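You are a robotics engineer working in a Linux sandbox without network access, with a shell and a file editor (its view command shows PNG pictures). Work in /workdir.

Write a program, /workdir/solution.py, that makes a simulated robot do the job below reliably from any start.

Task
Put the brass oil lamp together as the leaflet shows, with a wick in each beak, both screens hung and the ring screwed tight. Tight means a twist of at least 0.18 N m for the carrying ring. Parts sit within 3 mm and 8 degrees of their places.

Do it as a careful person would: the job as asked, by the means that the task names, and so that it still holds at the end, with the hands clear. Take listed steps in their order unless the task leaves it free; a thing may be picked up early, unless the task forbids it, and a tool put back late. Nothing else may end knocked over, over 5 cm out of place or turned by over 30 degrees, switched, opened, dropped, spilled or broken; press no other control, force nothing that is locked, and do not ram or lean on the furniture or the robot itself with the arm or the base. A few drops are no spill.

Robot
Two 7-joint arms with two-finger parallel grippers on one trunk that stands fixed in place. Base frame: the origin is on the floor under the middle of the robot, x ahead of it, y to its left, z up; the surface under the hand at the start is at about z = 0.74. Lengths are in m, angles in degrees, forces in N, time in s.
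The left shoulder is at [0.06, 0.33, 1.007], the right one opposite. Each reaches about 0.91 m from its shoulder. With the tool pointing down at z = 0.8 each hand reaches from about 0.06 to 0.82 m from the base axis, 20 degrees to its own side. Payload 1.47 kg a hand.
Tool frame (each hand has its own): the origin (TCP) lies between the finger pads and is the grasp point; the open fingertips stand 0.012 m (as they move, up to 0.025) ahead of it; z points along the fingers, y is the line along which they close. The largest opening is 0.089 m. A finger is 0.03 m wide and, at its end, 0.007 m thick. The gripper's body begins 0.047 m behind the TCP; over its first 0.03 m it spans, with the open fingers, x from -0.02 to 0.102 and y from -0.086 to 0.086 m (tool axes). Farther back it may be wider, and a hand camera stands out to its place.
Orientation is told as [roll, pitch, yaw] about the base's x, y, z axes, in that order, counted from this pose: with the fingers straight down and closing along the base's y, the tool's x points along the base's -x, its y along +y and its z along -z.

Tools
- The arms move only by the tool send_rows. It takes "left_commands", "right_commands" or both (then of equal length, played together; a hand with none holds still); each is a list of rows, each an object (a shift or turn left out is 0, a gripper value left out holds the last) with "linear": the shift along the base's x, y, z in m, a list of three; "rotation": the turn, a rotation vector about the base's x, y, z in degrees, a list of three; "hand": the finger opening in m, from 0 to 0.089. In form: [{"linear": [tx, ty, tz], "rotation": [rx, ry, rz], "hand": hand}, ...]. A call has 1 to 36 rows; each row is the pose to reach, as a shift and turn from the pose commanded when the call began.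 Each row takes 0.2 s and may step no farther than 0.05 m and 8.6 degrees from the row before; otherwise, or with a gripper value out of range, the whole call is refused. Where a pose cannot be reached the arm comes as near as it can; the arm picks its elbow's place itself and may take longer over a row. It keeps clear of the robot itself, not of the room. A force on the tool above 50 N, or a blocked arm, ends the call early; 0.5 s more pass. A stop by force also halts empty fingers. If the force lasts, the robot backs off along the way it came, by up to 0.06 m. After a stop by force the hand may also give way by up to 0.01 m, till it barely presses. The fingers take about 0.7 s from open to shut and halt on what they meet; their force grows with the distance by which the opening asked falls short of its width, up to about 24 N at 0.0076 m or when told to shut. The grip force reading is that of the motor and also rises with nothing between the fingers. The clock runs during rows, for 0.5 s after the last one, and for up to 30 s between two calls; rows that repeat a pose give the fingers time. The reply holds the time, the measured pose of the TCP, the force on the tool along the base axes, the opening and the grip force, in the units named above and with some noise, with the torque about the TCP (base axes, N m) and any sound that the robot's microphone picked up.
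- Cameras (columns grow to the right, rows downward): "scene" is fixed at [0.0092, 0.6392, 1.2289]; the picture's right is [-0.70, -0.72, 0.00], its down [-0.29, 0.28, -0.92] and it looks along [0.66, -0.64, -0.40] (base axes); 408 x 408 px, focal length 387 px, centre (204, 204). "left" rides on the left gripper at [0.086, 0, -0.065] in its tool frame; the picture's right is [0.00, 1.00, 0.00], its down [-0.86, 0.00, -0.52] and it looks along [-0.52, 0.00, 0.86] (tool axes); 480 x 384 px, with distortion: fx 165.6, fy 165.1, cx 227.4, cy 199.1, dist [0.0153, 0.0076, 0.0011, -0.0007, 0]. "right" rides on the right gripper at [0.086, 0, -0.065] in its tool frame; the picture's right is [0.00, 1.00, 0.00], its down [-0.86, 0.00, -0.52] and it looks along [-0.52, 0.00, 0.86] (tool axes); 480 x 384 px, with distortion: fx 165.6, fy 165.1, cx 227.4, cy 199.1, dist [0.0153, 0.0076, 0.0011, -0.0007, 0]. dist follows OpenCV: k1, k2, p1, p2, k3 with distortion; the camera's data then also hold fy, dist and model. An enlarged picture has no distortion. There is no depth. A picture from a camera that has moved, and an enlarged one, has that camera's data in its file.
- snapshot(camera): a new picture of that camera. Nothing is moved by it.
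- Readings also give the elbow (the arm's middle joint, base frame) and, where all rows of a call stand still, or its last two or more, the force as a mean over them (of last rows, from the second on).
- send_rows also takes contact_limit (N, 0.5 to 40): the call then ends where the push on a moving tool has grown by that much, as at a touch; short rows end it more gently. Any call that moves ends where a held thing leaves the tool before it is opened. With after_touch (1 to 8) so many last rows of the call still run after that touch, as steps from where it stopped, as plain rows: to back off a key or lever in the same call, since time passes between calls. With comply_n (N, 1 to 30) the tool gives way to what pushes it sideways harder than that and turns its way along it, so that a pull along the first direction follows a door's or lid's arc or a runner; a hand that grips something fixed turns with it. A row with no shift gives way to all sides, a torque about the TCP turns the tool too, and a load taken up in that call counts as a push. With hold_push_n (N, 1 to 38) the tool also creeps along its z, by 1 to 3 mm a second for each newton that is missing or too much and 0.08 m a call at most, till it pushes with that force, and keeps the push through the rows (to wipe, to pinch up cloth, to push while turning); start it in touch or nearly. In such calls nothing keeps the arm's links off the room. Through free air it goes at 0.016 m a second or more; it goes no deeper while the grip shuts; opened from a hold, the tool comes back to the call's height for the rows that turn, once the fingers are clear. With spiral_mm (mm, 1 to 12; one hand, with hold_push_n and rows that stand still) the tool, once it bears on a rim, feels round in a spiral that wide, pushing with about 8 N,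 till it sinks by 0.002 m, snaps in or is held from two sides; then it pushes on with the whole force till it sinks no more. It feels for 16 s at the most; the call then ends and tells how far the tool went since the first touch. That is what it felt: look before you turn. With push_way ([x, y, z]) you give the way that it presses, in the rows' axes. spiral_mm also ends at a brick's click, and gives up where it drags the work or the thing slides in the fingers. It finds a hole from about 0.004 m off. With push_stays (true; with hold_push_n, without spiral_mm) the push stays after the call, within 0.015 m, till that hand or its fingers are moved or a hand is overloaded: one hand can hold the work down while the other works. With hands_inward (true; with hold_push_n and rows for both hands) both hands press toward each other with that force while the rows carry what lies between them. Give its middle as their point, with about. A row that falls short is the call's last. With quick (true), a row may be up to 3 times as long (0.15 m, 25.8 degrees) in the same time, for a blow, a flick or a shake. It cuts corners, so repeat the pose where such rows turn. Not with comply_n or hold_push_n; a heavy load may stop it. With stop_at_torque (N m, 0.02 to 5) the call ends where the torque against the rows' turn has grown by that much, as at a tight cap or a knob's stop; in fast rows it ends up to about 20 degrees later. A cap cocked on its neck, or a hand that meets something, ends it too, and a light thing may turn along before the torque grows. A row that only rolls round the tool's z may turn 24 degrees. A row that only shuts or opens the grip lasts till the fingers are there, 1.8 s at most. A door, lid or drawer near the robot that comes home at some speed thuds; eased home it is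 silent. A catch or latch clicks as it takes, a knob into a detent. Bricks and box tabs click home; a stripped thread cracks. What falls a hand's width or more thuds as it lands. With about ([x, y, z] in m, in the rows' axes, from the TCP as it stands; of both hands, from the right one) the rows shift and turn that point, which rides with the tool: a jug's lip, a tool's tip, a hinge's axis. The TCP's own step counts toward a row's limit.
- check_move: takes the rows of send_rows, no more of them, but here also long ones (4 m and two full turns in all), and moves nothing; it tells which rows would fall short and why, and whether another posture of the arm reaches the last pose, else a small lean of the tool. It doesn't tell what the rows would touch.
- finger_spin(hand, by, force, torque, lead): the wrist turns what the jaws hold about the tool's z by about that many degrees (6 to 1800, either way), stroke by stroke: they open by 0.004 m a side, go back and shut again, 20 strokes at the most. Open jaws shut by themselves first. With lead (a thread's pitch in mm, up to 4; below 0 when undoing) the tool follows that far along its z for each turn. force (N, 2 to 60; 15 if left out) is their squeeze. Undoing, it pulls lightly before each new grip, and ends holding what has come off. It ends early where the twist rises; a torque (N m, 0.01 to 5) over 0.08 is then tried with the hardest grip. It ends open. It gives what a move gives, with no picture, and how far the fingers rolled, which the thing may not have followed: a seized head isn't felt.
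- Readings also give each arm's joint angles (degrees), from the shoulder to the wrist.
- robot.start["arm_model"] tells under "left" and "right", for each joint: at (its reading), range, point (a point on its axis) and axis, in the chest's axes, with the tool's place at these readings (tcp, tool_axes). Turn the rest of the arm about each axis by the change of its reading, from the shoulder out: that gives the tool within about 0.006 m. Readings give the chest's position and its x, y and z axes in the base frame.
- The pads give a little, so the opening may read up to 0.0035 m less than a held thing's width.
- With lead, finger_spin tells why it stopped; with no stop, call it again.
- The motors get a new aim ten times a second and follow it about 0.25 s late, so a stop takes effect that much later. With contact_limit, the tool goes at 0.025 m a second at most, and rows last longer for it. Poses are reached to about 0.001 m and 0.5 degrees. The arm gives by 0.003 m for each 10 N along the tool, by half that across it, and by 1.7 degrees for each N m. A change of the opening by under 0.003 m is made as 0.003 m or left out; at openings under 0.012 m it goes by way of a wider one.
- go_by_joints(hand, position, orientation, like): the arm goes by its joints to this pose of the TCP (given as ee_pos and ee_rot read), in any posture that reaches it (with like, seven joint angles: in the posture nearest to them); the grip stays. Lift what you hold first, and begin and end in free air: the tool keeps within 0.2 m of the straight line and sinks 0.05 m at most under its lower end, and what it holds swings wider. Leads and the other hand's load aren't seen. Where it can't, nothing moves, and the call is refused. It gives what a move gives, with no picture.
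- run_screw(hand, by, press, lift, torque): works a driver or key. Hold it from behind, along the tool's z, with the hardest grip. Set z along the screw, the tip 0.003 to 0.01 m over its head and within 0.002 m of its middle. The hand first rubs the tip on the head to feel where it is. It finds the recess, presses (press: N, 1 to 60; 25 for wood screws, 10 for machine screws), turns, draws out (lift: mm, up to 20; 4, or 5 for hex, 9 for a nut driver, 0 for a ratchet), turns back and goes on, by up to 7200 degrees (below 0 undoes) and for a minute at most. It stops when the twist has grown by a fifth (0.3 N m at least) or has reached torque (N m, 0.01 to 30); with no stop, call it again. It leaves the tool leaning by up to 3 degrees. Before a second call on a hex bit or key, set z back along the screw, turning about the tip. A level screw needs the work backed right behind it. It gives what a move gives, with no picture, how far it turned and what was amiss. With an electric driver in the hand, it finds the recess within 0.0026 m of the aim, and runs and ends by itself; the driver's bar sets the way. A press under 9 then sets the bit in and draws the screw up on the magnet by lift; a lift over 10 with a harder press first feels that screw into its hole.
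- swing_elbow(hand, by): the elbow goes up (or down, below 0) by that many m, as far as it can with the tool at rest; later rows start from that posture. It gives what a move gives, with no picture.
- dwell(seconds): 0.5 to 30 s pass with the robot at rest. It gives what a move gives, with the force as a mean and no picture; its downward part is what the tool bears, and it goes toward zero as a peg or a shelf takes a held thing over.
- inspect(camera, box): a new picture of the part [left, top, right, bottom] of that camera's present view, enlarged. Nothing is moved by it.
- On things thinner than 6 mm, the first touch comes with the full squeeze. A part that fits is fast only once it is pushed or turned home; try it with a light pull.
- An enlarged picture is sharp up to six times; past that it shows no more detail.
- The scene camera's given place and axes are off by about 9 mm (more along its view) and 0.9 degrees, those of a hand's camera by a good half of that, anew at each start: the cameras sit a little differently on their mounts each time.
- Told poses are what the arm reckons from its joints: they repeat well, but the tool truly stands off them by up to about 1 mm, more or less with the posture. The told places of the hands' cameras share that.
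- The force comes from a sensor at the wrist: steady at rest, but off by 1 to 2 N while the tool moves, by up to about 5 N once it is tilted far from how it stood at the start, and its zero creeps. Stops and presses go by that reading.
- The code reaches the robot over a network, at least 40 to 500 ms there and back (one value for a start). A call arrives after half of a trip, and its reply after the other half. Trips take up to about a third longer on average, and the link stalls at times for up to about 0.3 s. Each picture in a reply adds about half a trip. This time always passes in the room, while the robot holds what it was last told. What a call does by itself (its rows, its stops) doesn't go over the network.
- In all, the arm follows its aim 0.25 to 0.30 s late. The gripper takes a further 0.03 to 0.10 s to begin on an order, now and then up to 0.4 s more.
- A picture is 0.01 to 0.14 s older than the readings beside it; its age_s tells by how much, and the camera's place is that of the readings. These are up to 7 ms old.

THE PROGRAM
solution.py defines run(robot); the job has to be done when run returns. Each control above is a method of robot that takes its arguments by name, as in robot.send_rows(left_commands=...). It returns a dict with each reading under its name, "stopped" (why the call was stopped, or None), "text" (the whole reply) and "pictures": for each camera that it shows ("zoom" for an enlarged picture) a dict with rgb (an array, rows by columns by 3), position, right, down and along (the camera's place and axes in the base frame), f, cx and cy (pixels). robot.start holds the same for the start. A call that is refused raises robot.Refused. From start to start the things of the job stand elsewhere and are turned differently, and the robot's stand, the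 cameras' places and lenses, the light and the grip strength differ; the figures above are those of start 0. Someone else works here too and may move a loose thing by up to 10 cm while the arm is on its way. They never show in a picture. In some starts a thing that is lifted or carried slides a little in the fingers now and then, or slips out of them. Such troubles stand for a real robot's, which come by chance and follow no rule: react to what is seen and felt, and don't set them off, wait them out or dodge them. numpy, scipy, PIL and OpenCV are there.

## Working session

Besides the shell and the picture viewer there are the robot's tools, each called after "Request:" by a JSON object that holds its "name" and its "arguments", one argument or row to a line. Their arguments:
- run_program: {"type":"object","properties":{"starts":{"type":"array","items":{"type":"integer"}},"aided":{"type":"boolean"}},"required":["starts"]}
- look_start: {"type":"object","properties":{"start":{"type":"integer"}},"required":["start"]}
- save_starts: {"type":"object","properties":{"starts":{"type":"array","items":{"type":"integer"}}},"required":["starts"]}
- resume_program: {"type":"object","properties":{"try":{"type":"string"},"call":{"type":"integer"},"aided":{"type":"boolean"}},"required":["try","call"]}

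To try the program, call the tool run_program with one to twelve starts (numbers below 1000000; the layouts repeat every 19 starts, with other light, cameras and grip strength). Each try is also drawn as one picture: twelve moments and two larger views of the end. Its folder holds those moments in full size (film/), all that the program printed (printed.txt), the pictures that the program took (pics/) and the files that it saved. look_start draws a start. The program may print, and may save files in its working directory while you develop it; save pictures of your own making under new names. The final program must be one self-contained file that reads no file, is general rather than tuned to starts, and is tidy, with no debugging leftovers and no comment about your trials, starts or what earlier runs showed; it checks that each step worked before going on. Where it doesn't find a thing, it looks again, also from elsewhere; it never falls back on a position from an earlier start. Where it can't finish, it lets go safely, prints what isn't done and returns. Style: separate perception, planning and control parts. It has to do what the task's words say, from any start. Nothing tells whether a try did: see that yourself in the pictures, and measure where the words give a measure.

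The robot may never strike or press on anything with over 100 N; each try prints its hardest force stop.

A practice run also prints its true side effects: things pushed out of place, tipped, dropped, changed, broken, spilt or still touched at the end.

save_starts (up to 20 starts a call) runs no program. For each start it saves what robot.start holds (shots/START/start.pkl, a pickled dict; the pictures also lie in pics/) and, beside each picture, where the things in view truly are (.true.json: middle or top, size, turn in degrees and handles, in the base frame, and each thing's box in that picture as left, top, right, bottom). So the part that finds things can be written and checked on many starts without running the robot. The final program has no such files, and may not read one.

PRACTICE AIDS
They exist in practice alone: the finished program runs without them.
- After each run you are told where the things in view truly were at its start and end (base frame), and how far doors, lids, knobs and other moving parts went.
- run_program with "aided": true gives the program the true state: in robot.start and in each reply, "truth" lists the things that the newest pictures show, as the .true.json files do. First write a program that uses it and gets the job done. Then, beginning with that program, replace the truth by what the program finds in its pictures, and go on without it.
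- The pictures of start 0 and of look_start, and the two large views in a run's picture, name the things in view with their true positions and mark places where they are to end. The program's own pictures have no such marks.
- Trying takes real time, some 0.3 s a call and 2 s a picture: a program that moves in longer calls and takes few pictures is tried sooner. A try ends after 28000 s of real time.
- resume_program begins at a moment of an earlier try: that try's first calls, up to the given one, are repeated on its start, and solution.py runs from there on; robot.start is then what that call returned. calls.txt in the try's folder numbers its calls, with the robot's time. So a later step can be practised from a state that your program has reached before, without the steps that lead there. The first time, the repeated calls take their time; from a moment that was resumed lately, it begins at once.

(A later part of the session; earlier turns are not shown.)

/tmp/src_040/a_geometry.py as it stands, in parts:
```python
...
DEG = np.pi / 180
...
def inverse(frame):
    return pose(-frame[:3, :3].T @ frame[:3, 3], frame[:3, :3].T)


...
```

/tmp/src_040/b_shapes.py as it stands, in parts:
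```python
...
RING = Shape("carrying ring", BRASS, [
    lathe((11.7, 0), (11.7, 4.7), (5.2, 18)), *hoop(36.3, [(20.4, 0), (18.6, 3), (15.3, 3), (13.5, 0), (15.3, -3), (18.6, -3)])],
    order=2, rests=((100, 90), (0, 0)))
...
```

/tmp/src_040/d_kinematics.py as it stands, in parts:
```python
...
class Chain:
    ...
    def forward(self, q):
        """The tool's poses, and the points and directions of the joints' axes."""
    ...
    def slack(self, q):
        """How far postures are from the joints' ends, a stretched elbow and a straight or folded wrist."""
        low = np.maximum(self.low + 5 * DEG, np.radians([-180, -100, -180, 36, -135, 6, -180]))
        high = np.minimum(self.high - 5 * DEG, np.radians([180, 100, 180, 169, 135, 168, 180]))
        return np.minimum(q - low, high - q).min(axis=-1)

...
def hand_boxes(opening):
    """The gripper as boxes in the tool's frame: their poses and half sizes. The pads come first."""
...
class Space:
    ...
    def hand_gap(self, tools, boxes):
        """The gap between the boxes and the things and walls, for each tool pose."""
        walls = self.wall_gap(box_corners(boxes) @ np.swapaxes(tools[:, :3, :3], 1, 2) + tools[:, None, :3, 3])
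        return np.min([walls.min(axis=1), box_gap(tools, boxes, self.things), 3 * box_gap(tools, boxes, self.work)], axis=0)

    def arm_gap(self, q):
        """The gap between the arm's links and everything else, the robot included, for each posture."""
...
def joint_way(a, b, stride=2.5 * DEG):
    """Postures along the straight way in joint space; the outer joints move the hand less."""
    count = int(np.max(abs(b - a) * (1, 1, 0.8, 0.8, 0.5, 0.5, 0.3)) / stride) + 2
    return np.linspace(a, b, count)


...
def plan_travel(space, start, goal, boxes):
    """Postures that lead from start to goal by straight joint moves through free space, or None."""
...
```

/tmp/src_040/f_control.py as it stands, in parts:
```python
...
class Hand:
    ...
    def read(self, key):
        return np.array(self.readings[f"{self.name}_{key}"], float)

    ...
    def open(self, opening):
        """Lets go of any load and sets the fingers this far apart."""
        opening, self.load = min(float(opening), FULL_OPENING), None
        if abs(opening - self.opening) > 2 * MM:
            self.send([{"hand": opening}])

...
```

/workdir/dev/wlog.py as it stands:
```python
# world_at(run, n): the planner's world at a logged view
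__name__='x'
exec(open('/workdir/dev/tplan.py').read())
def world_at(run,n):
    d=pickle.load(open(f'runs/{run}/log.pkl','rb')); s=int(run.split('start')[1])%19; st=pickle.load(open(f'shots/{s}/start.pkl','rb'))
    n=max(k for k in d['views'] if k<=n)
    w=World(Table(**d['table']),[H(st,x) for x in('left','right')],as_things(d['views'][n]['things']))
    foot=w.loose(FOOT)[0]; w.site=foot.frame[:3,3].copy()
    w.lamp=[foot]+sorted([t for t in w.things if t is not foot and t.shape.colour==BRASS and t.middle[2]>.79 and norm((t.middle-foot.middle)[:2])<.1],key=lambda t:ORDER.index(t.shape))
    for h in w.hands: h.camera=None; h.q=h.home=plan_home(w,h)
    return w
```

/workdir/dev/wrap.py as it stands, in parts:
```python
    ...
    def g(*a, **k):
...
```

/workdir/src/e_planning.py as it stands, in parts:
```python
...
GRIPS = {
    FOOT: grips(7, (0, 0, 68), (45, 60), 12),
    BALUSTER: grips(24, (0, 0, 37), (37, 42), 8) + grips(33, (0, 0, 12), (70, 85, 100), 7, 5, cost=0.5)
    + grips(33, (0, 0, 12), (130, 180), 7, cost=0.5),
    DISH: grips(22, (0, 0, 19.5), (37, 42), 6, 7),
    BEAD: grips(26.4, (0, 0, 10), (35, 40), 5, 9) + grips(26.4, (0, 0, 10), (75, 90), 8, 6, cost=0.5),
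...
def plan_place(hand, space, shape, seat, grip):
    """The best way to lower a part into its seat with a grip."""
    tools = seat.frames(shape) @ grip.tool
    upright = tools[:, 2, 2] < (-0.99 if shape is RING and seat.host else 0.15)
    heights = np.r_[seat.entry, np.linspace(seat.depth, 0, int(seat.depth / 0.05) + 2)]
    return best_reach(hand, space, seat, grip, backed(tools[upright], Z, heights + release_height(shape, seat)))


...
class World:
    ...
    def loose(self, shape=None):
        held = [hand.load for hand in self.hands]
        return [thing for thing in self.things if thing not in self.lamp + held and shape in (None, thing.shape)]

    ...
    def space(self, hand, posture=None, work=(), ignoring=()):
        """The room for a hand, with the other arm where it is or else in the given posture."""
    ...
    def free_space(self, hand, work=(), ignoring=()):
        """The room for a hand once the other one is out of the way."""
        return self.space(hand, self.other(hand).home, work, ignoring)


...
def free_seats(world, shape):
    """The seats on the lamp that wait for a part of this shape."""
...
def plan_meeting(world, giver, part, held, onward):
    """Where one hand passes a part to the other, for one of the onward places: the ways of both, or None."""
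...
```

```bash
cd /workdir; cat src/c_vision.py src/c_vision_track.py
```

```text
# ======================================================================================
# Perception: pictures, outlines and pose fitting
# ======================================================================================

FREE = np.array([1, 1, 1, 3, 3, 3.0])
UPRIGHT = np.array([1, 1, 0.05 * MM, 0.03 * DEG, 0.03 * DEG, 3])
MOUNT_PLAY = np.array([6 * MM, 6 * MM, 10 * MM] + [0.8 * DEG] * 3)
ARM_PLAY = np.array([1.5 * MM] * 3 + [0.15 * DEG] * 3)


@dataclass(eq=False)
class Thing:
    """A shape at a pose. `give` says how far a fit may take it: three shifts and three turns, along `axes`.

    It is not `certain` while it is being handled; `rest` is then the pose in which it lay.
    """
    shape: Shape
    frame: np.ndarray
    give: np.ndarray = field(default_factory=FREE.copy)
    axes: np.ndarray = field(default_factory=lambda: np.eye(3))
    support: float = 0.0
    seen: int = 0
    certain: bool = True
    rest: np.ndarray = None

    @property
    def middle(self):
        return carry(self.frame, self.shape.middle)

    @property
    def cloud(self):
        return np.c_[carry(self.frame, self.shape.cloud[:, :3]), self.shape.cloud[:, 3]]


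@dataclass(eq=False)
class Camera:
    """A hand's camera: where the robot says it rides, what fits add to that, and the table's colour in it."""
    told: np.ndarray
    lens: tuple
    size: np.ndarray
    correction: np.ndarray = field(default_factory=pose)
    play: np.ndarray = field(default_factory=MOUNT_PLAY.copy)
    table_colour: np.ndarray = None

    @classmethod
    def of(cls, picture, tool):
        return cls(inverse(tool) @ picture_pose(picture), (picture["f"], picture["cx"], picture["cy"]),
                   np.array(picture["rgb"].shape[1::-1]))

    def window(self, tool, points):
        """The part of the camera's field, of the same format, that shows the points from this tool pose."""
        local = carry(inverse(tool @ self.told @ self.correction), points)
        pixels = np.clip(self.lens[0] * local[:, :2] / np.maximum(local[:, 2:], 0.01) + self.lens[1:], 0, self.size)
        low, high = pixels.min(axis=0), pixels.max(axis=0)
        size = self.size / 96 * np.clip(np.ceil(96 * np.max((high - low) / self.size)), 16, 96)
        corner = np.clip((low + high - size) // 2, 0, self.size - size)
        return np.r_[corner, corner + size]


def picture_pose(picture):
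    axes = np.array([picture["right"], picture["down"], picture["along"]], float).T
    return pose(picture["position"], Rotation.from_matrix(axes).as_matrix())


def ramp(values, low, high):
    return np.clip((values - low) / (high - low), 0, 1)


class View:
    """Enlarged pictures from one place of a hand's camera, joined. `blinds` are the hands, as boxes."""

    def __init__(self, pictures, camera, blinds):
        self.camera, self.blinds = camera, blinds
        self.told, self.f = picture_pose(pictures[0]), pictures[0]["f"]
        centres = np.array([(picture["cx"], picture["cy"]) for picture in pictures]) - 0.5
        self.centre = centres.max(axis=0)
        self.size = (self.centre - centres.min(axis=0) + pictures[0]["rgb"].shape[1::-1]).astype(int)
        self.rgb = np.zeros((*self.size[::-1], 3), np.uint8)
        for picture, centre in zip(pictures, centres):
            shift = np.c_[np.eye(2), self.centre - centre]
            cv2.warpAffine(picture["rgb"], shift, self.size.tolist(), self.rgb, borderMode=cv2.BORDER_TRANSPARENT)

    @property
    def frame(self):
        return self.told @ self.camera.correction

    def loosen(self):
        """Gives the view a camera of its own, which a fit may shift by what the two arms disagree."""
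        self.told, self.camera = self.frame, replace(self.camera, correction=np.eye(4), play=ARM_PLAY)
        return self.camera

    def project(self, points):
        """Pixels and depths of points."""
        local = carry(inverse(self.frame), points)
        return self.f * local[..., :2] / np.maximum(local[..., 2:], 1e-3) + self.centre, local[..., 2]

    def meet(self, pixels, heights):
        """Where the rays through pixels reach these heights."""
        frame = self.frame
        rays = np.c_[(np.atleast_2d(pixels) - self.centre) / self.f, np.ones(len(np.atleast_2d(pixels)))] @ frame[:3, :3].T
        return frame[:3, 3] + rays * ((heights - frame[2, 3]) / np.minimum(rays[:, 2], -1e-3))[:, None]

    def holds(self, pixels, margin=0):
        return np.all((pixels >= margin) & (pixels <= self.size - 1 - margin), axis=-1)

    @cached_property
    def colours(self):
        """For each material: how much each pixel looks like it (0 to 1), and a channel that steps at its edges."""
        rgb = cv2.GaussianBlur(self.rgb.astype(np.float32), (0, 0), 0.7)
        red, green, blue = cv2.split(rgb / self.camera.table_colour.astype(np.float32))
        yellow, ruddy = (green - blue) / (green + 0.12), (red - green) / (green + 0.12)
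        glint = np.maximum(ramp(rgb[..., 0], 240, 252) * ramp(rgb[..., 1], 228, 248), ramp(green, 1.38, 1.52))
        wood = ramp(ruddy - 0.55 * yellow, 0.05, 0.13) * ramp(yellow, -0.08, -0.02)
        brass = np.maximum(ramp(yellow, 0.14, 0.34) * (1 - wood), glint)
        paper = ramp(-yellow, 0.03, 0.09) * ramp(yellow, -0.3, -0.22) * ramp(green, 0.3, 0.45)
        board = ramp(-abs(yellow - 0.02), -0.11, -0.06) * ramp(-abs(ruddy), -0.08, -0.04) * ramp(green, 0.3, 0.45)
        return {BRASS: (brass, np.maximum(green - blue + 0.35 * (green - red), 0.45 * glint)), WOOD: (wood, wood),
                PAPER: (paper, paper), BOARD: (board, board)}

    @cached_property
    def detail(self):
        """How sharply the colour changes at each pixel."""
        logs = np.log(cv2.GaussianBlur(self.rgb.astype(np.float32), (0, 0), 0.8) + 20)
        return np.minimum(cv2.morphologyEx(logs, cv2.MORPH_GRADIENT, np.ones((3, 3))).mean(axis=2), 0.25)

    def hulls(self, shape, frame):
        """The pixels of a shape's vertices, and for each piece in view the vertices on its outline."""
        pixels, depths = self.project(carry(frame, shape.vertices))
        low, high = np.minimum.reduceat(pixels, shape.ends[:-1]), np.maximum.reduceat(pixels, shape.ends[:-1])
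        shown = np.all((high > 0) & (low < self.size), axis=1) & (np.minimum.reduceat(depths, shape.ends[:-1]) > 0.02)
        flat = pixels.astype(np.float32)
        return pixels, {i: shape.ends[i] + cv2.convexHull(flat[shape.ends[i]:shape.ends[i + 1]], returnPoints=False)[:, 0]
                        for i in np.flatnonzero(shown)}

    def may_show(self, thing):
        pixel, depth = self.project(thing.middle)
        reach = thing.shape.radius
        return depth > -reach and (depth < 2 * reach or self.holds(pixel, -2 * self.f * reach / depth))

    def cover(self, things):
        """The mask of the pixels that the things cover."""
        mask = np.zeros(self.size[::-1], np.uint8)
        for thing in things:
            if self.may_show(thing):
                paint(mask, *self.hulls(thing.shape, thing.frame))
        return mask

    def hidden(self, points, things=()):
        """Which points a hand or one of the wooden things hides."""
        poses, halves = merged([self.blinds] + [(thing.frame @ thing.shape.boxes[0], thing.shape.boxes[1] - MM) for thing in things])
        eye = self.frame[:3, 3]
        origins = np.einsum("bi,bij->bj", eye - poses[:, :3, 3], poses[:, :3, :3])
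        rates = 1 / (np.einsum("ni,bij->nbj", points - eye, poses[:, :3, :3]) + 1e-12)
        near, far = (-halves - origins) * rates, (halves - origins) * rates
        enter, leave = np.minimum(near, far).max(axis=2), np.maximum(near, far).min(axis=2)
        return np.any((enter < leave) & (enter < 1) & (enter > 0), axis=1)


def paint(mask, pixels, hulls):
    for hull in hulls.values():
        cv2.fillConvexPoly(mask, np.round(np.clip(pixels[hull], -2e4, 2e4) * 8).astype(np.int32), 1, shift=3)


def lookup(image, pixels, interpolation=cv2.INTER_LINEAR):
    pixels = np.asarray(pixels, np.float32)
    grid = pixels.reshape(len(pixels), -1, 2)
    found = cv2.remap(image, grid, None, interpolation, borderMode=cv2.BORDER_REPLICATE)
    return found.reshape(pixels.shape[:-1] + image.shape[2:])


@dataclass
class Edges:
    """Points of an outline: where they are, their pixels and outward directions, and what the picture says."""
    points: np.ndarray
    pixels: np.ndarray
    normals: np.ndarray
    between: np.ndarray
    offsets: np.ndarray = None
    weights: np.ndarray = None


def trace(thing, view, clutter, wooden, spacing=4.0):
    """The points of a thing's outline that should show against another colour, or None."""
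    if not view.may_show(thing):
        return None
    pixels, hulls = view.hulls(thing.shape, thing.frame)
    own = [hull for i, hull in hulls.items() if i < len(thing.shape.pieces)]
    if not own:
        return None
    a, b = np.concatenate(own), np.concatenate([np.roll(hull, -1) for hull in own])
    lengths = norm(pixels[b] - pixels[a])
    run = np.cumsum(lengths)
    stations = np.arange(spacing / 2, run[-1], spacing)
    k = np.searchsorted(run, stations)
    a, b, share = a[k], b[k], (1 - (run[k] - stations) / lengths[k])[:, None]
    vertices = carry(thing.frame, thing.shape.vertices)
    points = vertices[a] * (1 - share) + vertices[b] * share
    spots, normals = view.project(points)[0], unit(pixels[b] - pixels[a])[:, ::-1] * (1, -1)
    keep = np.flatnonzero(view.holds(spots, 5))
    if len(keep) == 0:
        return None
    mask = clutter.copy()
    paint(mask, pixels, hulls)
    probes = spots[keep, None] + normals[keep, None] * np.array([2.0, 4.0])[:, None]
    keep = keep[~lookup(mask, probes, cv2.INTER_NEAREST).any(axis=1)]
    if len(keep):
        keep = keep[~view.hidden(points[keep], wooden)]
    if len(keep) < 4:
        return None
    return Edges(points[keep], spots[keep], normals[keep], np.c_[a, b, share][keep])


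def seek(edges, view, colour, reach):
    """Finds, along each outline point's normal, where the colour ends. `reach` is in pixels."""
    likeness, channel = view.colours[colour]
    steps = np.arange(-np.ceil(reach) - 3, np.ceil(reach) + 4)
    across = edges.normals[:, ::-1] * (1, -1)
    line = edges.pixels[:, None] + edges.normals[:, None] * steps[:, None]
    likeness = sum(lookup(likeness, line + side * across[:, None]) for side in (-0.7, 0.7)) / 2
    channel = sum(lookup(channel, line + side * across[:, None]) for side in (-0.7, 0.7)) / 2
    contrast = (likeness[:, 1:-5] + likeness[:, 2:-4] - likeness[:, 4:-2] - likeness[:, 5:-1]) / 2
    best = np.argmax(contrast * (1 - 0.5 * (steps[3:-3] / (reach + 1)) ** 2), axis=1)
    rows = np.arange(len(best))
    window = best[:, None] + np.arange(6)
    slopes = np.maximum(-np.diff(channel, axis=1), 0)[rows[:, None], window] ** 2 + 1e-9
    edges.offsets = (slopes * (steps[window] + 0.5)).sum(axis=1) / slopes.sum(axis=1)
    edges.weights = ramp(contrast[rows, best], 0.15, 0.5)
    return edges


def leverage(edges, view):
    """Pixels along the normal that each outline point moves for each metre along x, y and z."""
    frame = view.frame
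    local = carry(inverse(frame), edges.points)
    rates = np.c_[edges.normals, -np.sum(edges.normals * local[:, :2], axis=1) / local[:, 2]]
    return (view.f * rates / local[:, 2:]) @ frame[:3, :3].T


def surroundings(thing, view, scene):
    """The mask of what is not to be mistaken for the thing in a view, and the wooden things that may hide it."""
    others = [other for other in scene if other is not thing and other.shape.colour != PAPER]
    near = [other for other in others if other.shape.colour == BRASS or thing.shape.colour != BRASS]
    return cv2.dilate(view.cover(near), np.ones((3, 3))), [other for other in others if other.shape.colour == WOOD]


def fit(things, views, scene, reaches=(6, 4, 2, 1.5, 1), cameras=()):
    """Moves the things (and the given cameras) until their outlines meet the edges in the views.

    `reaches` are the search widths in mm, one for each round. Afterwards each thing's `support` is
    the share of its outline that lies on an edge, and `seen` the number of points that count.
    """
    size = 6 * (len(things) + len(cameras))
    pairs = [(i, view, surroundings(thing, view, scene)) for i, thing in enumerate(things)
             for view in views if view.may_show(thing)]
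    anchors = [thing.frame for thing in things]
    springs = [np.kron(np.eye(2), thing.axes) / thing.give for thing in things] + [np.diag(1 / c.play) for c in cameras]
    stiffness = block_diag(*[spring @ spring.T for spring in springs])
    damping = np.diag(np.tile([1 / (5 * MM)] * 3 + [1 / (6 * DEG)] * 3, size // 6) ** 2)
    for reach in (*reaches, None):
        blocks, hits = [], np.zeros((len(things), 2))
        for i, view, around_it in pairs:
            edges = trace(things[i], view, *around_it)
            if edges is None:
                continue
            per_mm = view.f * MM / np.median(view.project(edges.points)[1])
            width = max((reach or 1) * per_mm, 2.5)
            seek(edges, view, things[i].shape.colour, width)
            hits[i] += np.sum(edges.weights * (abs(edges.offsets) < max(1.5, 0.7 * per_mm))), len(edges.weights)
            rates = leverage(edges, view)
            columns, rows = list(range(6 * i, 6 * i + 6)), [rates, np.cross(edges.points - things[i].middle, rates)]
            if view.camera in cameras:
                first = 6 * (len(things) + cameras.index(view.camera))
                turn, eye = view.frame[:3, :3], view.frame[:3, 3]
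                columns += range(first, first + 6)
                rows += [-rates @ turn, -np.cross(edges.points - eye, rates) @ turn]
            blocks.append((columns, np.hstack(rows), edges, width, max(0.8, 0.25 * per_mm)))
        if reach is None:
            break
        pulls = [np.r_[carry(a, t.shape.middle) - t.middle, turn_between(t.frame, a)] for t, a in zip(things, anchors)]
        pulls += [-np.r_[c.correction[:3, 3], turn_between(np.eye(4), c.correction)] for c in cameras]
        step = np.zeros(size)
        for narrowing in (0.7, 0.45, 0.3):
            normal, right = stiffness + damping, stiffness @ np.concatenate(pulls)
            for columns, rows, edges, width, noise in blocks:
                misses = (edges.offsets - rows @ step[columns]) / max(narrowing * width, noise)
                weighted = rows * (edges.weights / (1 + misses ** 2) ** 2 / (2 * noise) ** 2)[:, None]
                normal[np.ix_(columns, columns)] += weighted.T @ rows
                right[columns] += weighted.T @ edges.offsets
            step = np.linalg.solve(normal, right)
        step = step.reshape(-1, 6)
        for thing, move in zip(things, step):
            thing.frame = twist(move, thing.middle) @ thing.frame
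        for camera, move in zip(cameras, step[len(things):]):
            camera.correction = camera.correction @ twist(move)
    for thing, (good, count) in zip(things, hits):
        thing.support, thing.seen = good / max(count, 1), int(count)



# ======================================================================================
# Perception: keeping track of known things
# ======================================================================================

ON_TABLE = np.array([4 * MM, 4 * MM, 0.05 * MM, 0.03 * DEG, 0.03 * DEG, 8 * DEG])
ON_ROD = np.array([0.1 * MM, 0.1 * MM, 0.05 * MM, 0.03 * DEG, 0.03 * DEG, 8 * DEG])
IN_SEAT = np.array([0.7 * MM, 0.7 * MM, 1.5 * MM, 2 * DEG, 2 * DEG, 4 * DEG])
IN_HAND = np.array([1.5 * MM, 0.7 * MM, 1.5 * MM, 0.15 * DEG, 0.4 * DEG, 0.15 * DEG])
ARM_TIP, SCREEN_HANG = 3 * DEG, twist(np.r_[0, 0, 0, 0, 4.5 * DEG, 0], (-8.7 * MM, 0, 12.3 * MM))
SLID = np.array([2 * MM, 0.7 * MM, 2 * MM, DEG, 6 * DEG, DEG])


def settle(thing):
    """Sets a thing that all but touches the table onto it, and gives a round one its standard roll and way up."""
    if thing.shape is BEAD and thing.frame[2, 2] < 0:
        thing.frame = thing.frame @ twist(np.r_[0, 0, 0, np.pi * X], BEAD.middle)
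    if not thing.shape.order and thing.frame[2, 2] < 0.99:
        thing.frame = thing.frame @ spin(Z, heading(thing.frame[2, :2]))
    if abs(over_table(thing)) < 3 * MM:
        thing.frame = raised(thing.frame, -over_table(thing))
    return thing


def visible_fill(thing, views, scene):
    """How much of a thing's inside has its colour, where no hand and nothing wooden hides it."""
    points, values = carry(thing.frame, thing.shape.core), []
    for view in views:
        likeness, shown = sample(view, view.colours[thing.shape.colour][0], points)
        values += list(likeness[shown & ~view.hidden(points, [other for other in scene if other.shape.colour == WOOD])])
    return np.mean(values) if len(values) > 5 else 1.0


def confirm(part, views, scene):
    """Refines the place of a thing on the table. Returns False if the views show that it isn't there."""
    trial = Thing(part.shape, part.frame, ON_TABLE)
    others = [thing for thing in scene if thing is not part]
    fit([trial], views, others, (5, 3, 2, 1.5, 1))
    support = trial.support if trial.seen > 20 else 0.4
    if support < 0.4 or support + visible_fill(trial, views, others) < 0.95:
        return False
    if trial.seen > 20:
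        part.frame = trial.frame
    return True


def find_again(thing, views, scene, table):
    """Whether the views show a standing thing, where it was or elsewhere. Its pose is brought up to date."""
    if confirm(thing, views, scene):
        return True
    for found in find_shape(thing.shape, 1, views, [other for other in scene if other is not thing], table):
        thing.frame = found.frame
        return True
    return False


def as_one(members):
    """Parts of the lamp as one thing that stands on the table and turns about the rod."""
    base = pose((*members[0].frame[:2, 3], TABLE_TOP))
    shape = joined("lamp", [(part.shape, inverse(base) @ part.frame) for part in members])
    shape.middle = shape.middle * Z
    return Thing(shape, base, ON_TABLE if shape.order else np.r_[ON_TABLE[:5], 0.01 * DEG])


def shift_members(members, body):
    """Lets parts of the lamp follow the thing that was made of them and has been fitted."""
    base = pose((*members[0].frame[:2, 3], TABLE_TOP))
    motion = pose((*body.frame[:2, 3], TABLE_TOP)) @ spin(Z, heading(body.frame[:2, 0])) @ inverse(base)
    for part in members:
        part.frame = motion @ part.frame


def levelled(arm):
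    """The screen arm's pose without its tip."""
    return pose(arm.middle) @ spin(Z, heading(arm.frame[:2, 0])) @ pose(-ARM.middle)


def balance_arm(lamp):
    """Lets the screens hang in their sockets' play, and the arm tip on the rod if it carries only one."""
    screens = [part for part in lamp if part.shape is SCREEN]
    for arm in (part for part in lamp if part.shape is ARM):
        behind = any((screen.middle - arm.middle) @ arm.frame[:3, 0] < 0 for screen in screens[:1])
        arm.frame = levelled(arm) @ spin(Z, np.pi * behind) @ twist(np.r_[0, 0, 0, 0, ARM_TIP * (len(screens) == 1), 0], ARM.middle)
        for screen, turn in zip(screens, symmetries(ARM)):
            screen.frame = arm.frame @ turn @ SCREEN_SOCKET @ SCREEN_HANG


def locate_turning(lamp, views, scene):
    """Refines how the font and the screen arm, with what they carry, are turned on the rod."""
    for host, guest in ((FONT, WICK), (ARM, SCREEN)):
        if members := [part for part in lamp if part.shape in (host, guest)]:
            rigid = [part for part in members if part.shape is not SCREEN]
            best, others = replace(as_one(rigid), give=ON_ROD), [thing for thing in scene if thing not in rigid]
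            start = best.frame
            fit([best], views, others, (3, 3, 3, 3, 2, 1, 1))
            least = max(best.support + 0.15, 0.6)
            for turn in np.r_[-42:43:6] if best.support < 0.7 and best.seen > 20 else ():
                trial = replace(best, frame=start @ spin(Z, turn * DEG))
                fit([trial], views, others, (4, 3, 2, 1, 1))
                if trial.support > least and trial.seen > 0.5 * best.seen:
                    best, least = trial, trial.support
            shift_members(members, best)


def locate_lamp(lamp, views, scene, held=()):
    """Refines the poses of the lamp, of its font and arm, and of any held thing. Returns whether the lamp is there.

    They are found in the reckoning of the arm that took the first view.
    """
    cameras = [view.loosen() for view in views[1:]]
    rigid = [part for part in lamp if part.shape not in (SCREEN, RING)]
    body = as_one(rigid)
    others = [thing for thing in scene if thing not in rigid]
    fit([body, *held], views, others + [body, *held], (6, 4, 3, 2, 1.5, 1, 1), cameras)
    if body.seen > 40 and body.support < 0.35:
        return False
    shift_members(lamp, body)
    locate_turning(lamp, views, scene + list(held))
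    return True


def locate_load(load, tool, views, scene):
    """A held part, ready to be fitted: where it is meant to be, or where it has slid or turned to in the fingers."""
    others, closing = [thing for thing in scene if thing is not load], tool[:3, 1]
    best = held = Thing(load.shape, load.frame, IN_HAND, tool[:3, :3])
    fit([held], views, others, (4, 3, 2, 1.5, 1))
    slides = [twist(np.r_[drop * MM * (closing * closing[2] - Z), turn * DEG * closing], tool[:3, 3]) @ load.frame
              for drop in (2, 7, 12) for turn in (0, -12, 12)]
    spins = [load.frame @ spin(Z, turn * DEG) for turn in np.r_[-25:26:5] if turn and load.shape in (FONT, ARM)]
    for frame in slides + spins if held.support < 0.8 else ():
        trial = Thing(load.shape, frame, SLID, tool[:3, :3])
        fit([trial], views, others, (4, 3, 2, 1.5, 1))
        trial.support -= 0.1 + 8 * norm(trial.middle - load.middle) + 0.2 * norm(turn_between(load.frame, trial.frame))
        if trial.seen > max(80 if held.support > 0.4 else 50, 0.6 * held.seen) and trial.support > max(best.support, 0.5):
            best = trial
    return replace(best, frame=load.frame if best is held else best.frame, give=IN_HAND)


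def own_fill(part, views, scene):
    """The area that a part alone would fill in the views, with no other brass behind it, and the share of brass there."""
    area = brass = 0.0
    for view in (view for view in views if view.may_show(part)):
        depth, (pixels, hulls) = view.project(part.middle)[1], view.hulls(part.shape, part.frame)
        inside, clutter = np.zeros(view.size[::-1], np.uint8), surroundings(part, view, scene)[0]
        for i, hull in hulls.items():
            paint(inside if i < len(part.shape.pieces) else clutter, pixels, {i: hull})
        rim = np.ones([2 * int(0.8 * MM * view.f / max(depth, 0.05)) + 1] * 2)
        spots = 2 * np.argwhere((cv2.erode(inside, rim) > cv2.dilate(clutter, rim))[::2, ::2])[:, ::-1]
        if len(spots):
            spots = spots[~view.hidden(carry(view.frame, depth * np.c_[(spots - view.centre) / view.f, np.ones(len(spots))]))]
            area += len(spots) * (2 * depth / view.f) ** 2
            brass += view.colours[BRASS][0][spots[:, 1], spots[:, 0]].sum() * (2 * depth / view.f) ** 2
    return area, brass / max(area, 1e-12)


def seen_in_seat(part, views, scene):
    """Whether a part is where it should sit on the lamp, or None if the views can't tell."""
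    trial = Thing(part.shape, part.frame, IN_SEAT)
    fit([trial], views, [thing for thing in scene if thing is not part], (3, 2.5, 2, 1.5, 1))
    near = norm(trial.middle - part.middle) < 4 * MM and norm(np.cross(trial.frame[:3, 2], part.frame[:3, 2])) < 12 * DEG
    if trial.seen >= 12 and not (near and trial.support > 0.35):
        return False
    area, share = own_fill(part, views, scene)
    return bool(share > 0.3) if area > 20 * MM * MM else None
```

```bash
cd /workdir; cat src/c_vision_find.py
```

```text
# ======================================================================================
# Perception: finding the table and the things on it
# ======================================================================================

TABLE_TOP = 0.74


@dataclass
class Table:
    """The table's edges. Walls stand at its back and at its right."""
    front: float
    back: float
    right: float
    left: float
    top: float = TABLE_TOP

    def holds(self, points, margin=0.0):
        x, y = points[..., 0], points[..., 1]
        return (x > self.front + margin) & (x < self.back - margin) & (y > self.right + margin) & (y < self.left - margin)


def level_grid(xs, ys, height=TABLE_TOP):
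    return np.stack(np.broadcast_arrays(xs[:, None], ys, height), axis=-1)


def sample(view, image, points):
    """An image's values where points show, and which points are in the view."""
    pixels, depths = view.project(points.reshape(-1, 3))
    pixels = pixels.reshape(-1, points.shape[-2], 2)
    shown = view.holds(pixels) & (depths.reshape(pixels.shape[:2]) > 0)
    return lookup(image, pixels).reshape(points.shape[:-1] + image.shape[2:]), shown.reshape(points.shape[:-1])


def vote(views, colour, points):
    """How much points look like a material, as the mean over the views that show them."""
    samples = [sample(view, view.colours[colour][0], points) for view in views]
    return sum(values * shown for values, shown in samples) / np.maximum(sum(shown for _, shown in samples), 1)


def learn_table_colour(view):
    """Takes the commonest colour on the table under the camera as that camera's white."""
    eye = view.frame[:3, 3]
    colours, shown = sample(view, view.rgb, level_grid(np.linspace(0.42, 0.62, 40), eye[1] + np.linspace(-0.22, 0.22, 80)))
    colours = colours[shown] + 1.0
    view.camera.table_colour = np.median(colours / colours[:, 1:2], axis=0) * np.median(colours[:, 1])


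def find_table(views):
    """The table's edges, where its colour ends in the wide views."""
    xs, ys = np.arange(0.05, 1.3, 0.004), np.arange(-1.0, 0.9, 0.004)
    samples = [sample(view, view.colours[BOARD][0], level_grid(xs, ys)) for view in views]
    board = cv2.morphologyEx(np.max([values * shown for values, shown in samples], axis=0), cv2.MORPH_CLOSE, np.ones((7, 7)))

    def ends(places, profile, inside):
        off = places[profile < 0.5]
        return off[off < inside].max(initial=places[0]), off[off > inside].min(initial=places[-1])

    front, back = ends(xs, np.percentile(board[:, (ys > -0.15) & (ys < 0.4)], 70, axis=1), 0.55)
    right, left = ends(ys, np.percentile(board[(xs > front + 0.02) & (xs < front + 0.42)], 80, axis=0), 0.0)
    return Table(front, back, right, left)


def find_leaflet(views, table):
    """The leaflet: paper along a leaning face, with bare table before it and beside it."""
    along = np.linspace(-0.2, 0.2, 15)
    face = np.array([(0.5 * z, y, z) for y in along for z in (0.006, 0.015, 0.05)]
                    + [(0.5 * z, y, z) for y in (-0.205, 0.205) for z in np.linspace(0.01, 0.12, 8)])
    bare = np.array([(x, y, 0) for y in along for x in (-0.005, -0.014)]
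                    + [(x, y, 0) for y in (-0.22, 0.22) for x in np.linspace(-0.01, 0.03, 6)])
    best = pose((table.back - 0.28, table.right + 0.4, table.top))[None]
    for spans, counts, kept in (((0.12, 0.24, 0.36), (25, 13, 19), 12), ((0.008, 0.04, 0.025), (5, 9, 5), 6),
                                ((0.004, 0.12, 0.012), (3, 31, 3), 3), ((0.004, 0.012, 0.012), (5, 7, 5), 1)):
        steps = itertools.product(*(np.linspace(-span, span, count) for span, count in zip(spans, counts)))
        trials = np.concatenate(best[:, None] @ np.array([pose((x, y, 0)) @ spin(Z, yaw) for x, y, yaw in steps]))
        scores = sum(vote(views, colour, points @ np.swapaxes(trials[:, :3, :3], 1, 2) + trials[:, None, :3, 3]).mean(axis=1)
                     for colour, points in ((PAPER, face), (BOARD, bare)))
        best = trials[np.argsort(-scores)[:kept]]
    return Thing(LEAFLET, best[0])


@dataclass
class Patch:
    """A patch of one colour that no known thing explains, in a window of a view."""
    view: View
    corner: np.ndarray
    mask: np.ndarray
    visible: np.ndarray
    centre: np.ndarray
    place: np.ndarray
    area: float


def behind_leaflet(place, scene):
    local = [carry(inverse(thing.frame), place) for thing in scene if thing.shape is LEAFLET]
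    return any(x > 0 and abs(y) < 0.225 for x, y, _ in local)


def find_patches(view, colour, scene, table):
    """The unexplained patches of a colour on the table; their areas are in square metres."""
    known = [thing for thing in scene if thing.shape.colour != WOOD or colour == WOOD]
    margin = 2 * int(1.5 + view.f * MM / (view.frame[2, 3] - table.top)) + 1
    visible = cv2.dilate(view.cover(known), np.ones((margin, margin))) == 0
    steps = np.meshgrid(np.arange(0, view.size[0], 4), np.arange(0, view.size[1], 4))
    over = table.holds(view.meet(np.dstack(steps).reshape(-1, 2), table.top), 0.01 if colour == WOOD else -0.03)
    visible &= over.reshape(steps[0].shape).repeat(4, 0).repeat(4, 1)[:view.size[1], :view.size[0]]
    mask = ((view.colours[colour][0] > 0.5) & visible).astype(np.uint8)
    _, labels, stats, centres = cv2.connectedComponentsWithStats(cv2.morphologyEx(mask, cv2.MORPH_OPEN, np.ones((2, 2))))
    patches = []
    for label, ((left, top, width, height, count), centre) in enumerate(zip(stats, centres)):
        place = view.meet(centre, table.top + 0.012)[0]
        area = count * (view.project(place)[1] / view.f) ** 2
        if label and count > 25 and area > 70 * MM * MM and not behind_leaflet(place, scene):
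            pad = max(width, height) // 2 + 6
            corner = np.maximum((left - pad, top - pad), 0)
            window = np.s_[corner[1]:top + height + pad, corner[0]:left + width + pad]
            patches.append(Patch(view, corner, labels[window] == label, visible[window], centre, place, area))
    return patches


@cache
def resting_poses(shape, fallen):
    """The poses in which a shape may lie on a level top, with its middle over the origin."""
    rests = shape.rests
    if fallen and shape is not PLATE:
        turns = np.arange(0, 360 / shape.order, 45) if shape.order else [0]
        rests = [(tilt, turn) for tilt in range(20, 181, 20) for turn in turns]
    frames = []
    for tilt, turn in rests:
        span = 360 if tilt % 180 else 360 / shape.order if shape.order else 1
        for yaw in np.arange(0, span, 15 if tilt else 7.5):
            frame = spin(Z, yaw * DEG) @ spin(Y, tilt * DEG) @ spin(Z, turn * DEG)
            frames.append(pose(-np.r_[carry(frame, shape.middle)[:2], carry(frame, shape.vertices)[:, 2].min()]) @ frame)
    return frames


def match_patch(patch, shape, frames, table):
    """Puts the shape behind the patch in each of the poses: (overlap, pose) for those that are near it."""
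    view, matches, area = patch.view, [], patch.mask.sum()
    for frame in frames:
        height = table.top + carry(frame, shape.core.mean(axis=0) * (1, 1, 0.6))[2]
        aim = view.meet(patch.centre, height)[0]
        frame = pose((*aim[:2], table.top)) @ frame
        for last in (False, True):
            mask = np.zeros(patch.mask.shape, np.uint8)
            pixels, hulls = view.hulls(shape, frame)
            paint(mask, pixels - patch.corner, {i: hull for i, hull in hulls.items() if i < len(shape.pieces)})
            moments = cv2.moments(mask & patch.visible, True)
            if not 0.55 < moments["m00"] / area < 2.0:
                break
            if last:
                shared = np.count_nonzero(mask & patch.mask)
                matches.append((shared / (moments["m00"] + area - shared), frame))
            else:
                centre = np.array([moments["m10"], moments["m01"]]) / moments["m00"] + patch.corner
                frame = pose(aim - view.meet(centre, height)[0]) @ frame
    return [match for match in matches if match[0] > 0.45]


def fill(views, shape, frames):
    """How much of a shape's inside has its colour in the views, for each pose."""
    points = shape.core @ np.swapaxes(frames[:, :3, :3], 1, 2) + frames[:, None, :3, 3]
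    return vote(views, shape.colour, points).mean(axis=1)


def guesses(shape, views, scene, table, fallen=False):
    """Poses of a shape that would explain patches in the views, the likeliest first, and their scores."""
    frames, matches, overlaps = resting_poses(shape, fallen), [], []
    outlines = [ConvexHull(carry(frame, shape.vertices)[:, axes]).volume
                for frame in frames[::len(frames) // 8 + 1] for axes in ((0, 1), (1, 2))]
    for view in views:
        for patch in find_patches(view, shape.colour, scene, table):
            if not 0.3 * min(outlines) < patch.area < 2.2 * max(outlines):
                continue
            for overlap, frame in match_patch(patch, shape, frames, table):
                ray = view.frame[:3, 3] - frame[:3, 3]
                lifts = (0, 0.01) if frame[2, 2] < 0.99 else (0,)
                matches += [pose(ray * lift / ray[2]) @ frame for lift in lifts]
                overlaps += [overlap] * len(lifts)
    if not matches:
        return np.empty((0, 4, 4)), np.empty(0)
    matches = np.array(matches)
    scores = np.array(overlaps) * fill(views, shape, matches) ** 2
    order = np.argsort(-scores)
    return matches[order], scores[order]


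def lying(shape, frame):
    """A thing on the table; an upright one is kept upright and on it."""
    return Thing(shape, frame, UPRIGHT if frame[2, 2] > 0.9999 else np.array([0.01] * 3 + [0.4] * 3))


def over_table(thing):
    """How high a thing's lowest point is over the table."""
    return carry(thing.frame, thing.shape.vertices)[:, 2].min() - TABLE_TOP


def merit(thing, views):
    """How well a fitted thing agrees with the views, up to 1. One that would be sunk in the table or afloat has none."""
    resting = -6 * MM < over_table(thing) < 35 * MM
    return resting * thing.support * fill(views, thing.shape, thing.frame[None])[0] * min(thing.seen / 30, 1)


def afloat(thing, scene):
    """Whether a thing would hang over the table with nothing near to rest on."""
    props = [other for other in scene if other.shape.colour != PAPER]
    return over_table(thing) > 0.01 and all(norm(other.middle - thing.middle) > other.shape.radius + thing.shape.radius for other in props)


def find_shape(shape, count, views, scene, table, fallen=False):
    """Up to `count` things of a shape that the scene doesn't hold yet, the best matches first."""
    outline = PLATE if shape is SCREEN else shape
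    frames, matches = guesses(outline, views, scene, table, fallen)[0], []
    for _ in range(count + 5):
        if len(frames) == 0 or sum(score > 0.75 for score, _ in matches) >= count:
            break
        middles = frames[:, :3, :3] @ outline.middle + frames[:, :3, 3]
        near = norm((middles - middles[0])[:, :2]) < 0.012
        rivals, trials = frames[near], []
        while len(rivals) and len(trials) < (12 if fallen else 4):
            trials.append(lying(outline, rivals[0]))
            apart = turn_between(rivals[0], rivals) if outline.order else rivals[:, :3, 2] - rivals[0, :3, 2]
            rivals = rivals[norm(apart) > 30 * DEG]
        shown = [view for view in views if view.may_show(trials[0])]
        for trial in trials:
            fit([trial], shown, scene + [match for _, match in matches if norm(match.middle - trial.middle) > outline.radius],
                (7, 5, 4, 3, 2, 1.5, 1))
        best = max(trials, key=lambda trial: merit(trial, shown))
        if merit(best, shown) > 0.4 and not afloat(best, scene) and not behind_leaflet(best.middle, scene):
            matches.append((merit(best, shown), best))
            near |= norm((middles - best.middle)[:, :2]) < 0.6 * outline.radius
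        frames = frames[~near]
    found = []
    for _, best in sorted(matches, key=lambda match: -match[0]):
        if len(found) < count and not any(overlap(best, other) for other in scene + found):
            found.append(hooked(best, [view for view in views if view.may_show(best)], scene + found) if shape is SCREEN else best)
    return found


def find_rest(shape, views, scene, table):
    """The thing of this shape that near views show, or None. It counts as fallen only if that fits clearly better."""
    usual, fallen = (next(iter(find_shape(shape, 1, views, scene, table, fallen)), None) for fallen in (False, True))
    if not (usual and fallen):
        return usual or fallen
    eased = replace(usual, give=np.r_[FREE[:3], usual.give[3:]])
    fit([eased], views, scene, (2, 1.5, 1, 1))
    alike = eased.frame[:3, 2] @ fallen.frame[:3, 2]
    alike = abs(alike) if shape in (BEAD, DISH) else alike
    return fallen if merit(fallen, views) > merit(eased, views) + (0.15 if alike > 0.93 else 0.05) else usual


def overlap(thing, other):
    """Whether two things would share much of their room."""
    if norm(thing.middle - other.middle) > thing.shape.radius + other.shape.radius or other.shape.colour != thing.shape.colour:
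        return False
    return np.mean(cKDTree(other.cloud[:, :3]).query(thing.cloud[:, :3])[0] < 3 * MM) > 0.4


def rosette_match(view, frame):
    """How well the face of a screen in this pose shows the engraved rosette (a correlation, up to 1)."""
    y, z = np.meshgrid(*[np.arange(-18, 18.1, 0.5)] * 2)
    radius = np.hypot(y, z)
    petals = norm(np.dstack([y, z])[:, :, None] - circle(9.2, 8))
    engraved = (radius < 3) | (abs(radius - 15.5) < 0.5) | (abs(petals - 2.9) < 0.4).any(axis=2)
    colours, shown = sample(view, view.rgb, carry(frame, MM * np.dstack([0 * y, y, z - 2.5])))
    if shown.mean() < 0.95:
        return 0.0
    fine = [cv2.GaussianBlur(image, (0, 0), 1.2) - cv2.GaussianBlur(image, (0, 0), 7)
            for image in (np.log(colours.sum(axis=2) + 30.0).astype(np.float32), -engraved.astype(np.float32))]
    return cv2.matchTemplate(fine[0], fine[1][2:-2, 2:-2], cv2.TM_CCOEFF_NORMED).max()


def hook_match(view, frame):
    """How much detail a view shows along the edges of the hook of a screen in this pose."""
    edges = np.vstack([np.linspace(a, b, 6)[1:] for piece in SCREEN.pieces[1:] for a, b in itertools.combinations(piece, 2)
                       if np.count_nonzero(a - b) == 1 and min(a[0], b[0]) < -3 * MM])
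    values, shown = sample(view, view.detail, carry(frame, edges))
    return np.mean((values - np.median(sample(view, view.detail, carry(frame, PLATE.core))[0])) * shown)


def hooked(plate, views, scene):
    """The screen with this plate, turned so that its rosette and its hook lie where the views show them."""
    trials = [lying(SCREEN, plate.frame @ twist(np.r_[0, 0, 0, np.pi * axis], PLATE.middle)) for axis in (0 * X, X, Y, Z)]
    scores = []
    for trial in trials:
        fit([trial], views, scene, (2, 1.5, 1))
        facing = [unit(view.frame[:3, 3] - trial.middle) @ trial.frame[:3, 0] for view in views]
        rosette = max([rosette_match(view, trial.frame) for view, f in zip(views, facing) if f > 0.3], default=0)
        hook = sorted(hook_match(view, trial.frame) for view, f in zip(views, facing) if f < -0.2)[-3:]
        sunk = over_table(trial) < -4 * MM
        scores.append(trial.support + 2 * ramp(rosette, 0.4, 0.9) + 3 * sum(hook) / max(len(hook), 1) - sunk)
    return trials[np.argmax(scores)]


def calibrate(views, scene, table):
    """Finds how the cameras truly sit on the hands, from the large things that several views show."""
    things = []
    for shape in (FOOT, DISH, FONT, STAND, REST, COVER, ARM):
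        frames, scores = guesses(shape, views, scene + things, table)
        if len(frames) and scores[0] > 0.25:
            things.append(lying(shape, frames[0]))
    cameras = list(dict.fromkeys(view.camera for view in views))
    fit(things, views, scene + things, (20, 16, 12, 9, 6, 4, 3, 2, 1.5), cameras)


def find_things(wanted, views, scene, table):
    """As many of the wanted shapes as the views show, beside the things of the scene."""
    found = []
    for fallen in (False, False, True):
        for shape in STOCK:
            count = wanted.count(shape) - sum(thing.shape is shape for thing in found)
            if count and not (fallen and (shape.colour == WOOD or shape in (FOOT, SCREEN))):
                found += find_shape(shape, count, views, scene + found, table, fallen)
    return found
```

```bash
cd /workdir; export OMP_NUM_THREADS=1 OPENBLAS_NUM_THREADS=1; cat > /tmp/t1.py <<'E'
exec(open('/workdir/dev/wlog.py').read())
np.set_printoptions(precision=3,suppress=True,linewidth=200)
w=world_at('042_start234',457)
print([t.shape.name for t in w.lamp]); ring=w.loose(RING)[0]; seat=free_seats(w,RING)[0]
l,r=w.hands; g=GRIPS[RING][3]
on=[plan_place(r,w.free_space(r,w.lamp,[ring]),RING,seat,x) for x in GRIPS[RING]]
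l.load=ring; l.opening=.0407
gi,ta=plan_meeting(w,l,ring,g,on)
print(gi.way[0][:3,3],ta.way[0][:3,3],ta.way[0][:3,2],np.degrees(ta.posture))
l.q=gi.posture; ring.frame=gi.way[0]@inverse(g.tool)
sp=w.space(r); b=hand_boxes(ta.opening)
print(plan_travel(sp,r.home,ta.posture,b), sp.arm_gap(np.array([r.home,ta.posture])), sp.hand_gap(r.chain.forward(ta.posture)[0],b), r.chain.slack(ta.posture)/DEG)
way=joint_way(r.home,ta.posture); print(sp.arm_gap(way)); print(sp.hand_gap(r.chain.forward(way)[0],b))
E
python3 /tmp/t1.py
```

```text
['foot', 'baluster', 'drip dish', 'bead', 'oil font', 'wick holder', 'wick holder', 'wick holder', 'wick holder', 'cover', 'screen arm', 'screen', 'screen']
[0.499 0.111 0.869] [0.373 0.1   0.849] [0.995 0.103 0.019] [  87.476   34.769   -7.945  127.397 -103.263   82.241   80.069]
None [0.03 0.03] [0.03] 31.736739403850006
[ 0.03   0.03   0.03   0.03   0.03   0.03   0.03   0.03   0.03   0.03   0.03   0.03   0.03   0.03   0.03   0.03   0.03   0.03   0.03   0.03   0.03   0.03   0.03   0.03   0.03   0.03   0.03   0.027
  0.018  0.013  0.012  0.012  0.    -0.009 -0.012 -0.012 -0.018 -0.032 -0.036 -0.04  -0.029 -0.013  0.005  0.023  0.03   0.03   0.03 ]
[ 0.03   0.03   0.03   0.03   0.03   0.03   0.03   0.03   0.03   0.03   0.03   0.03   0.03   0.03   0.03   0.03   0.03   0.03   0.03   0.03   0.03   0.03   0.03   0.03   0.03   0.03   0.03   0.018
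  0.006 -0.001 -0.001 -0.001 -0.001 -0.001 -0.001 -0.001 -0.001 -0.001 -0.001 -0.001 -0.001 -0.001 -0.001  0.004  0.018  0.03   0.03 ]
```

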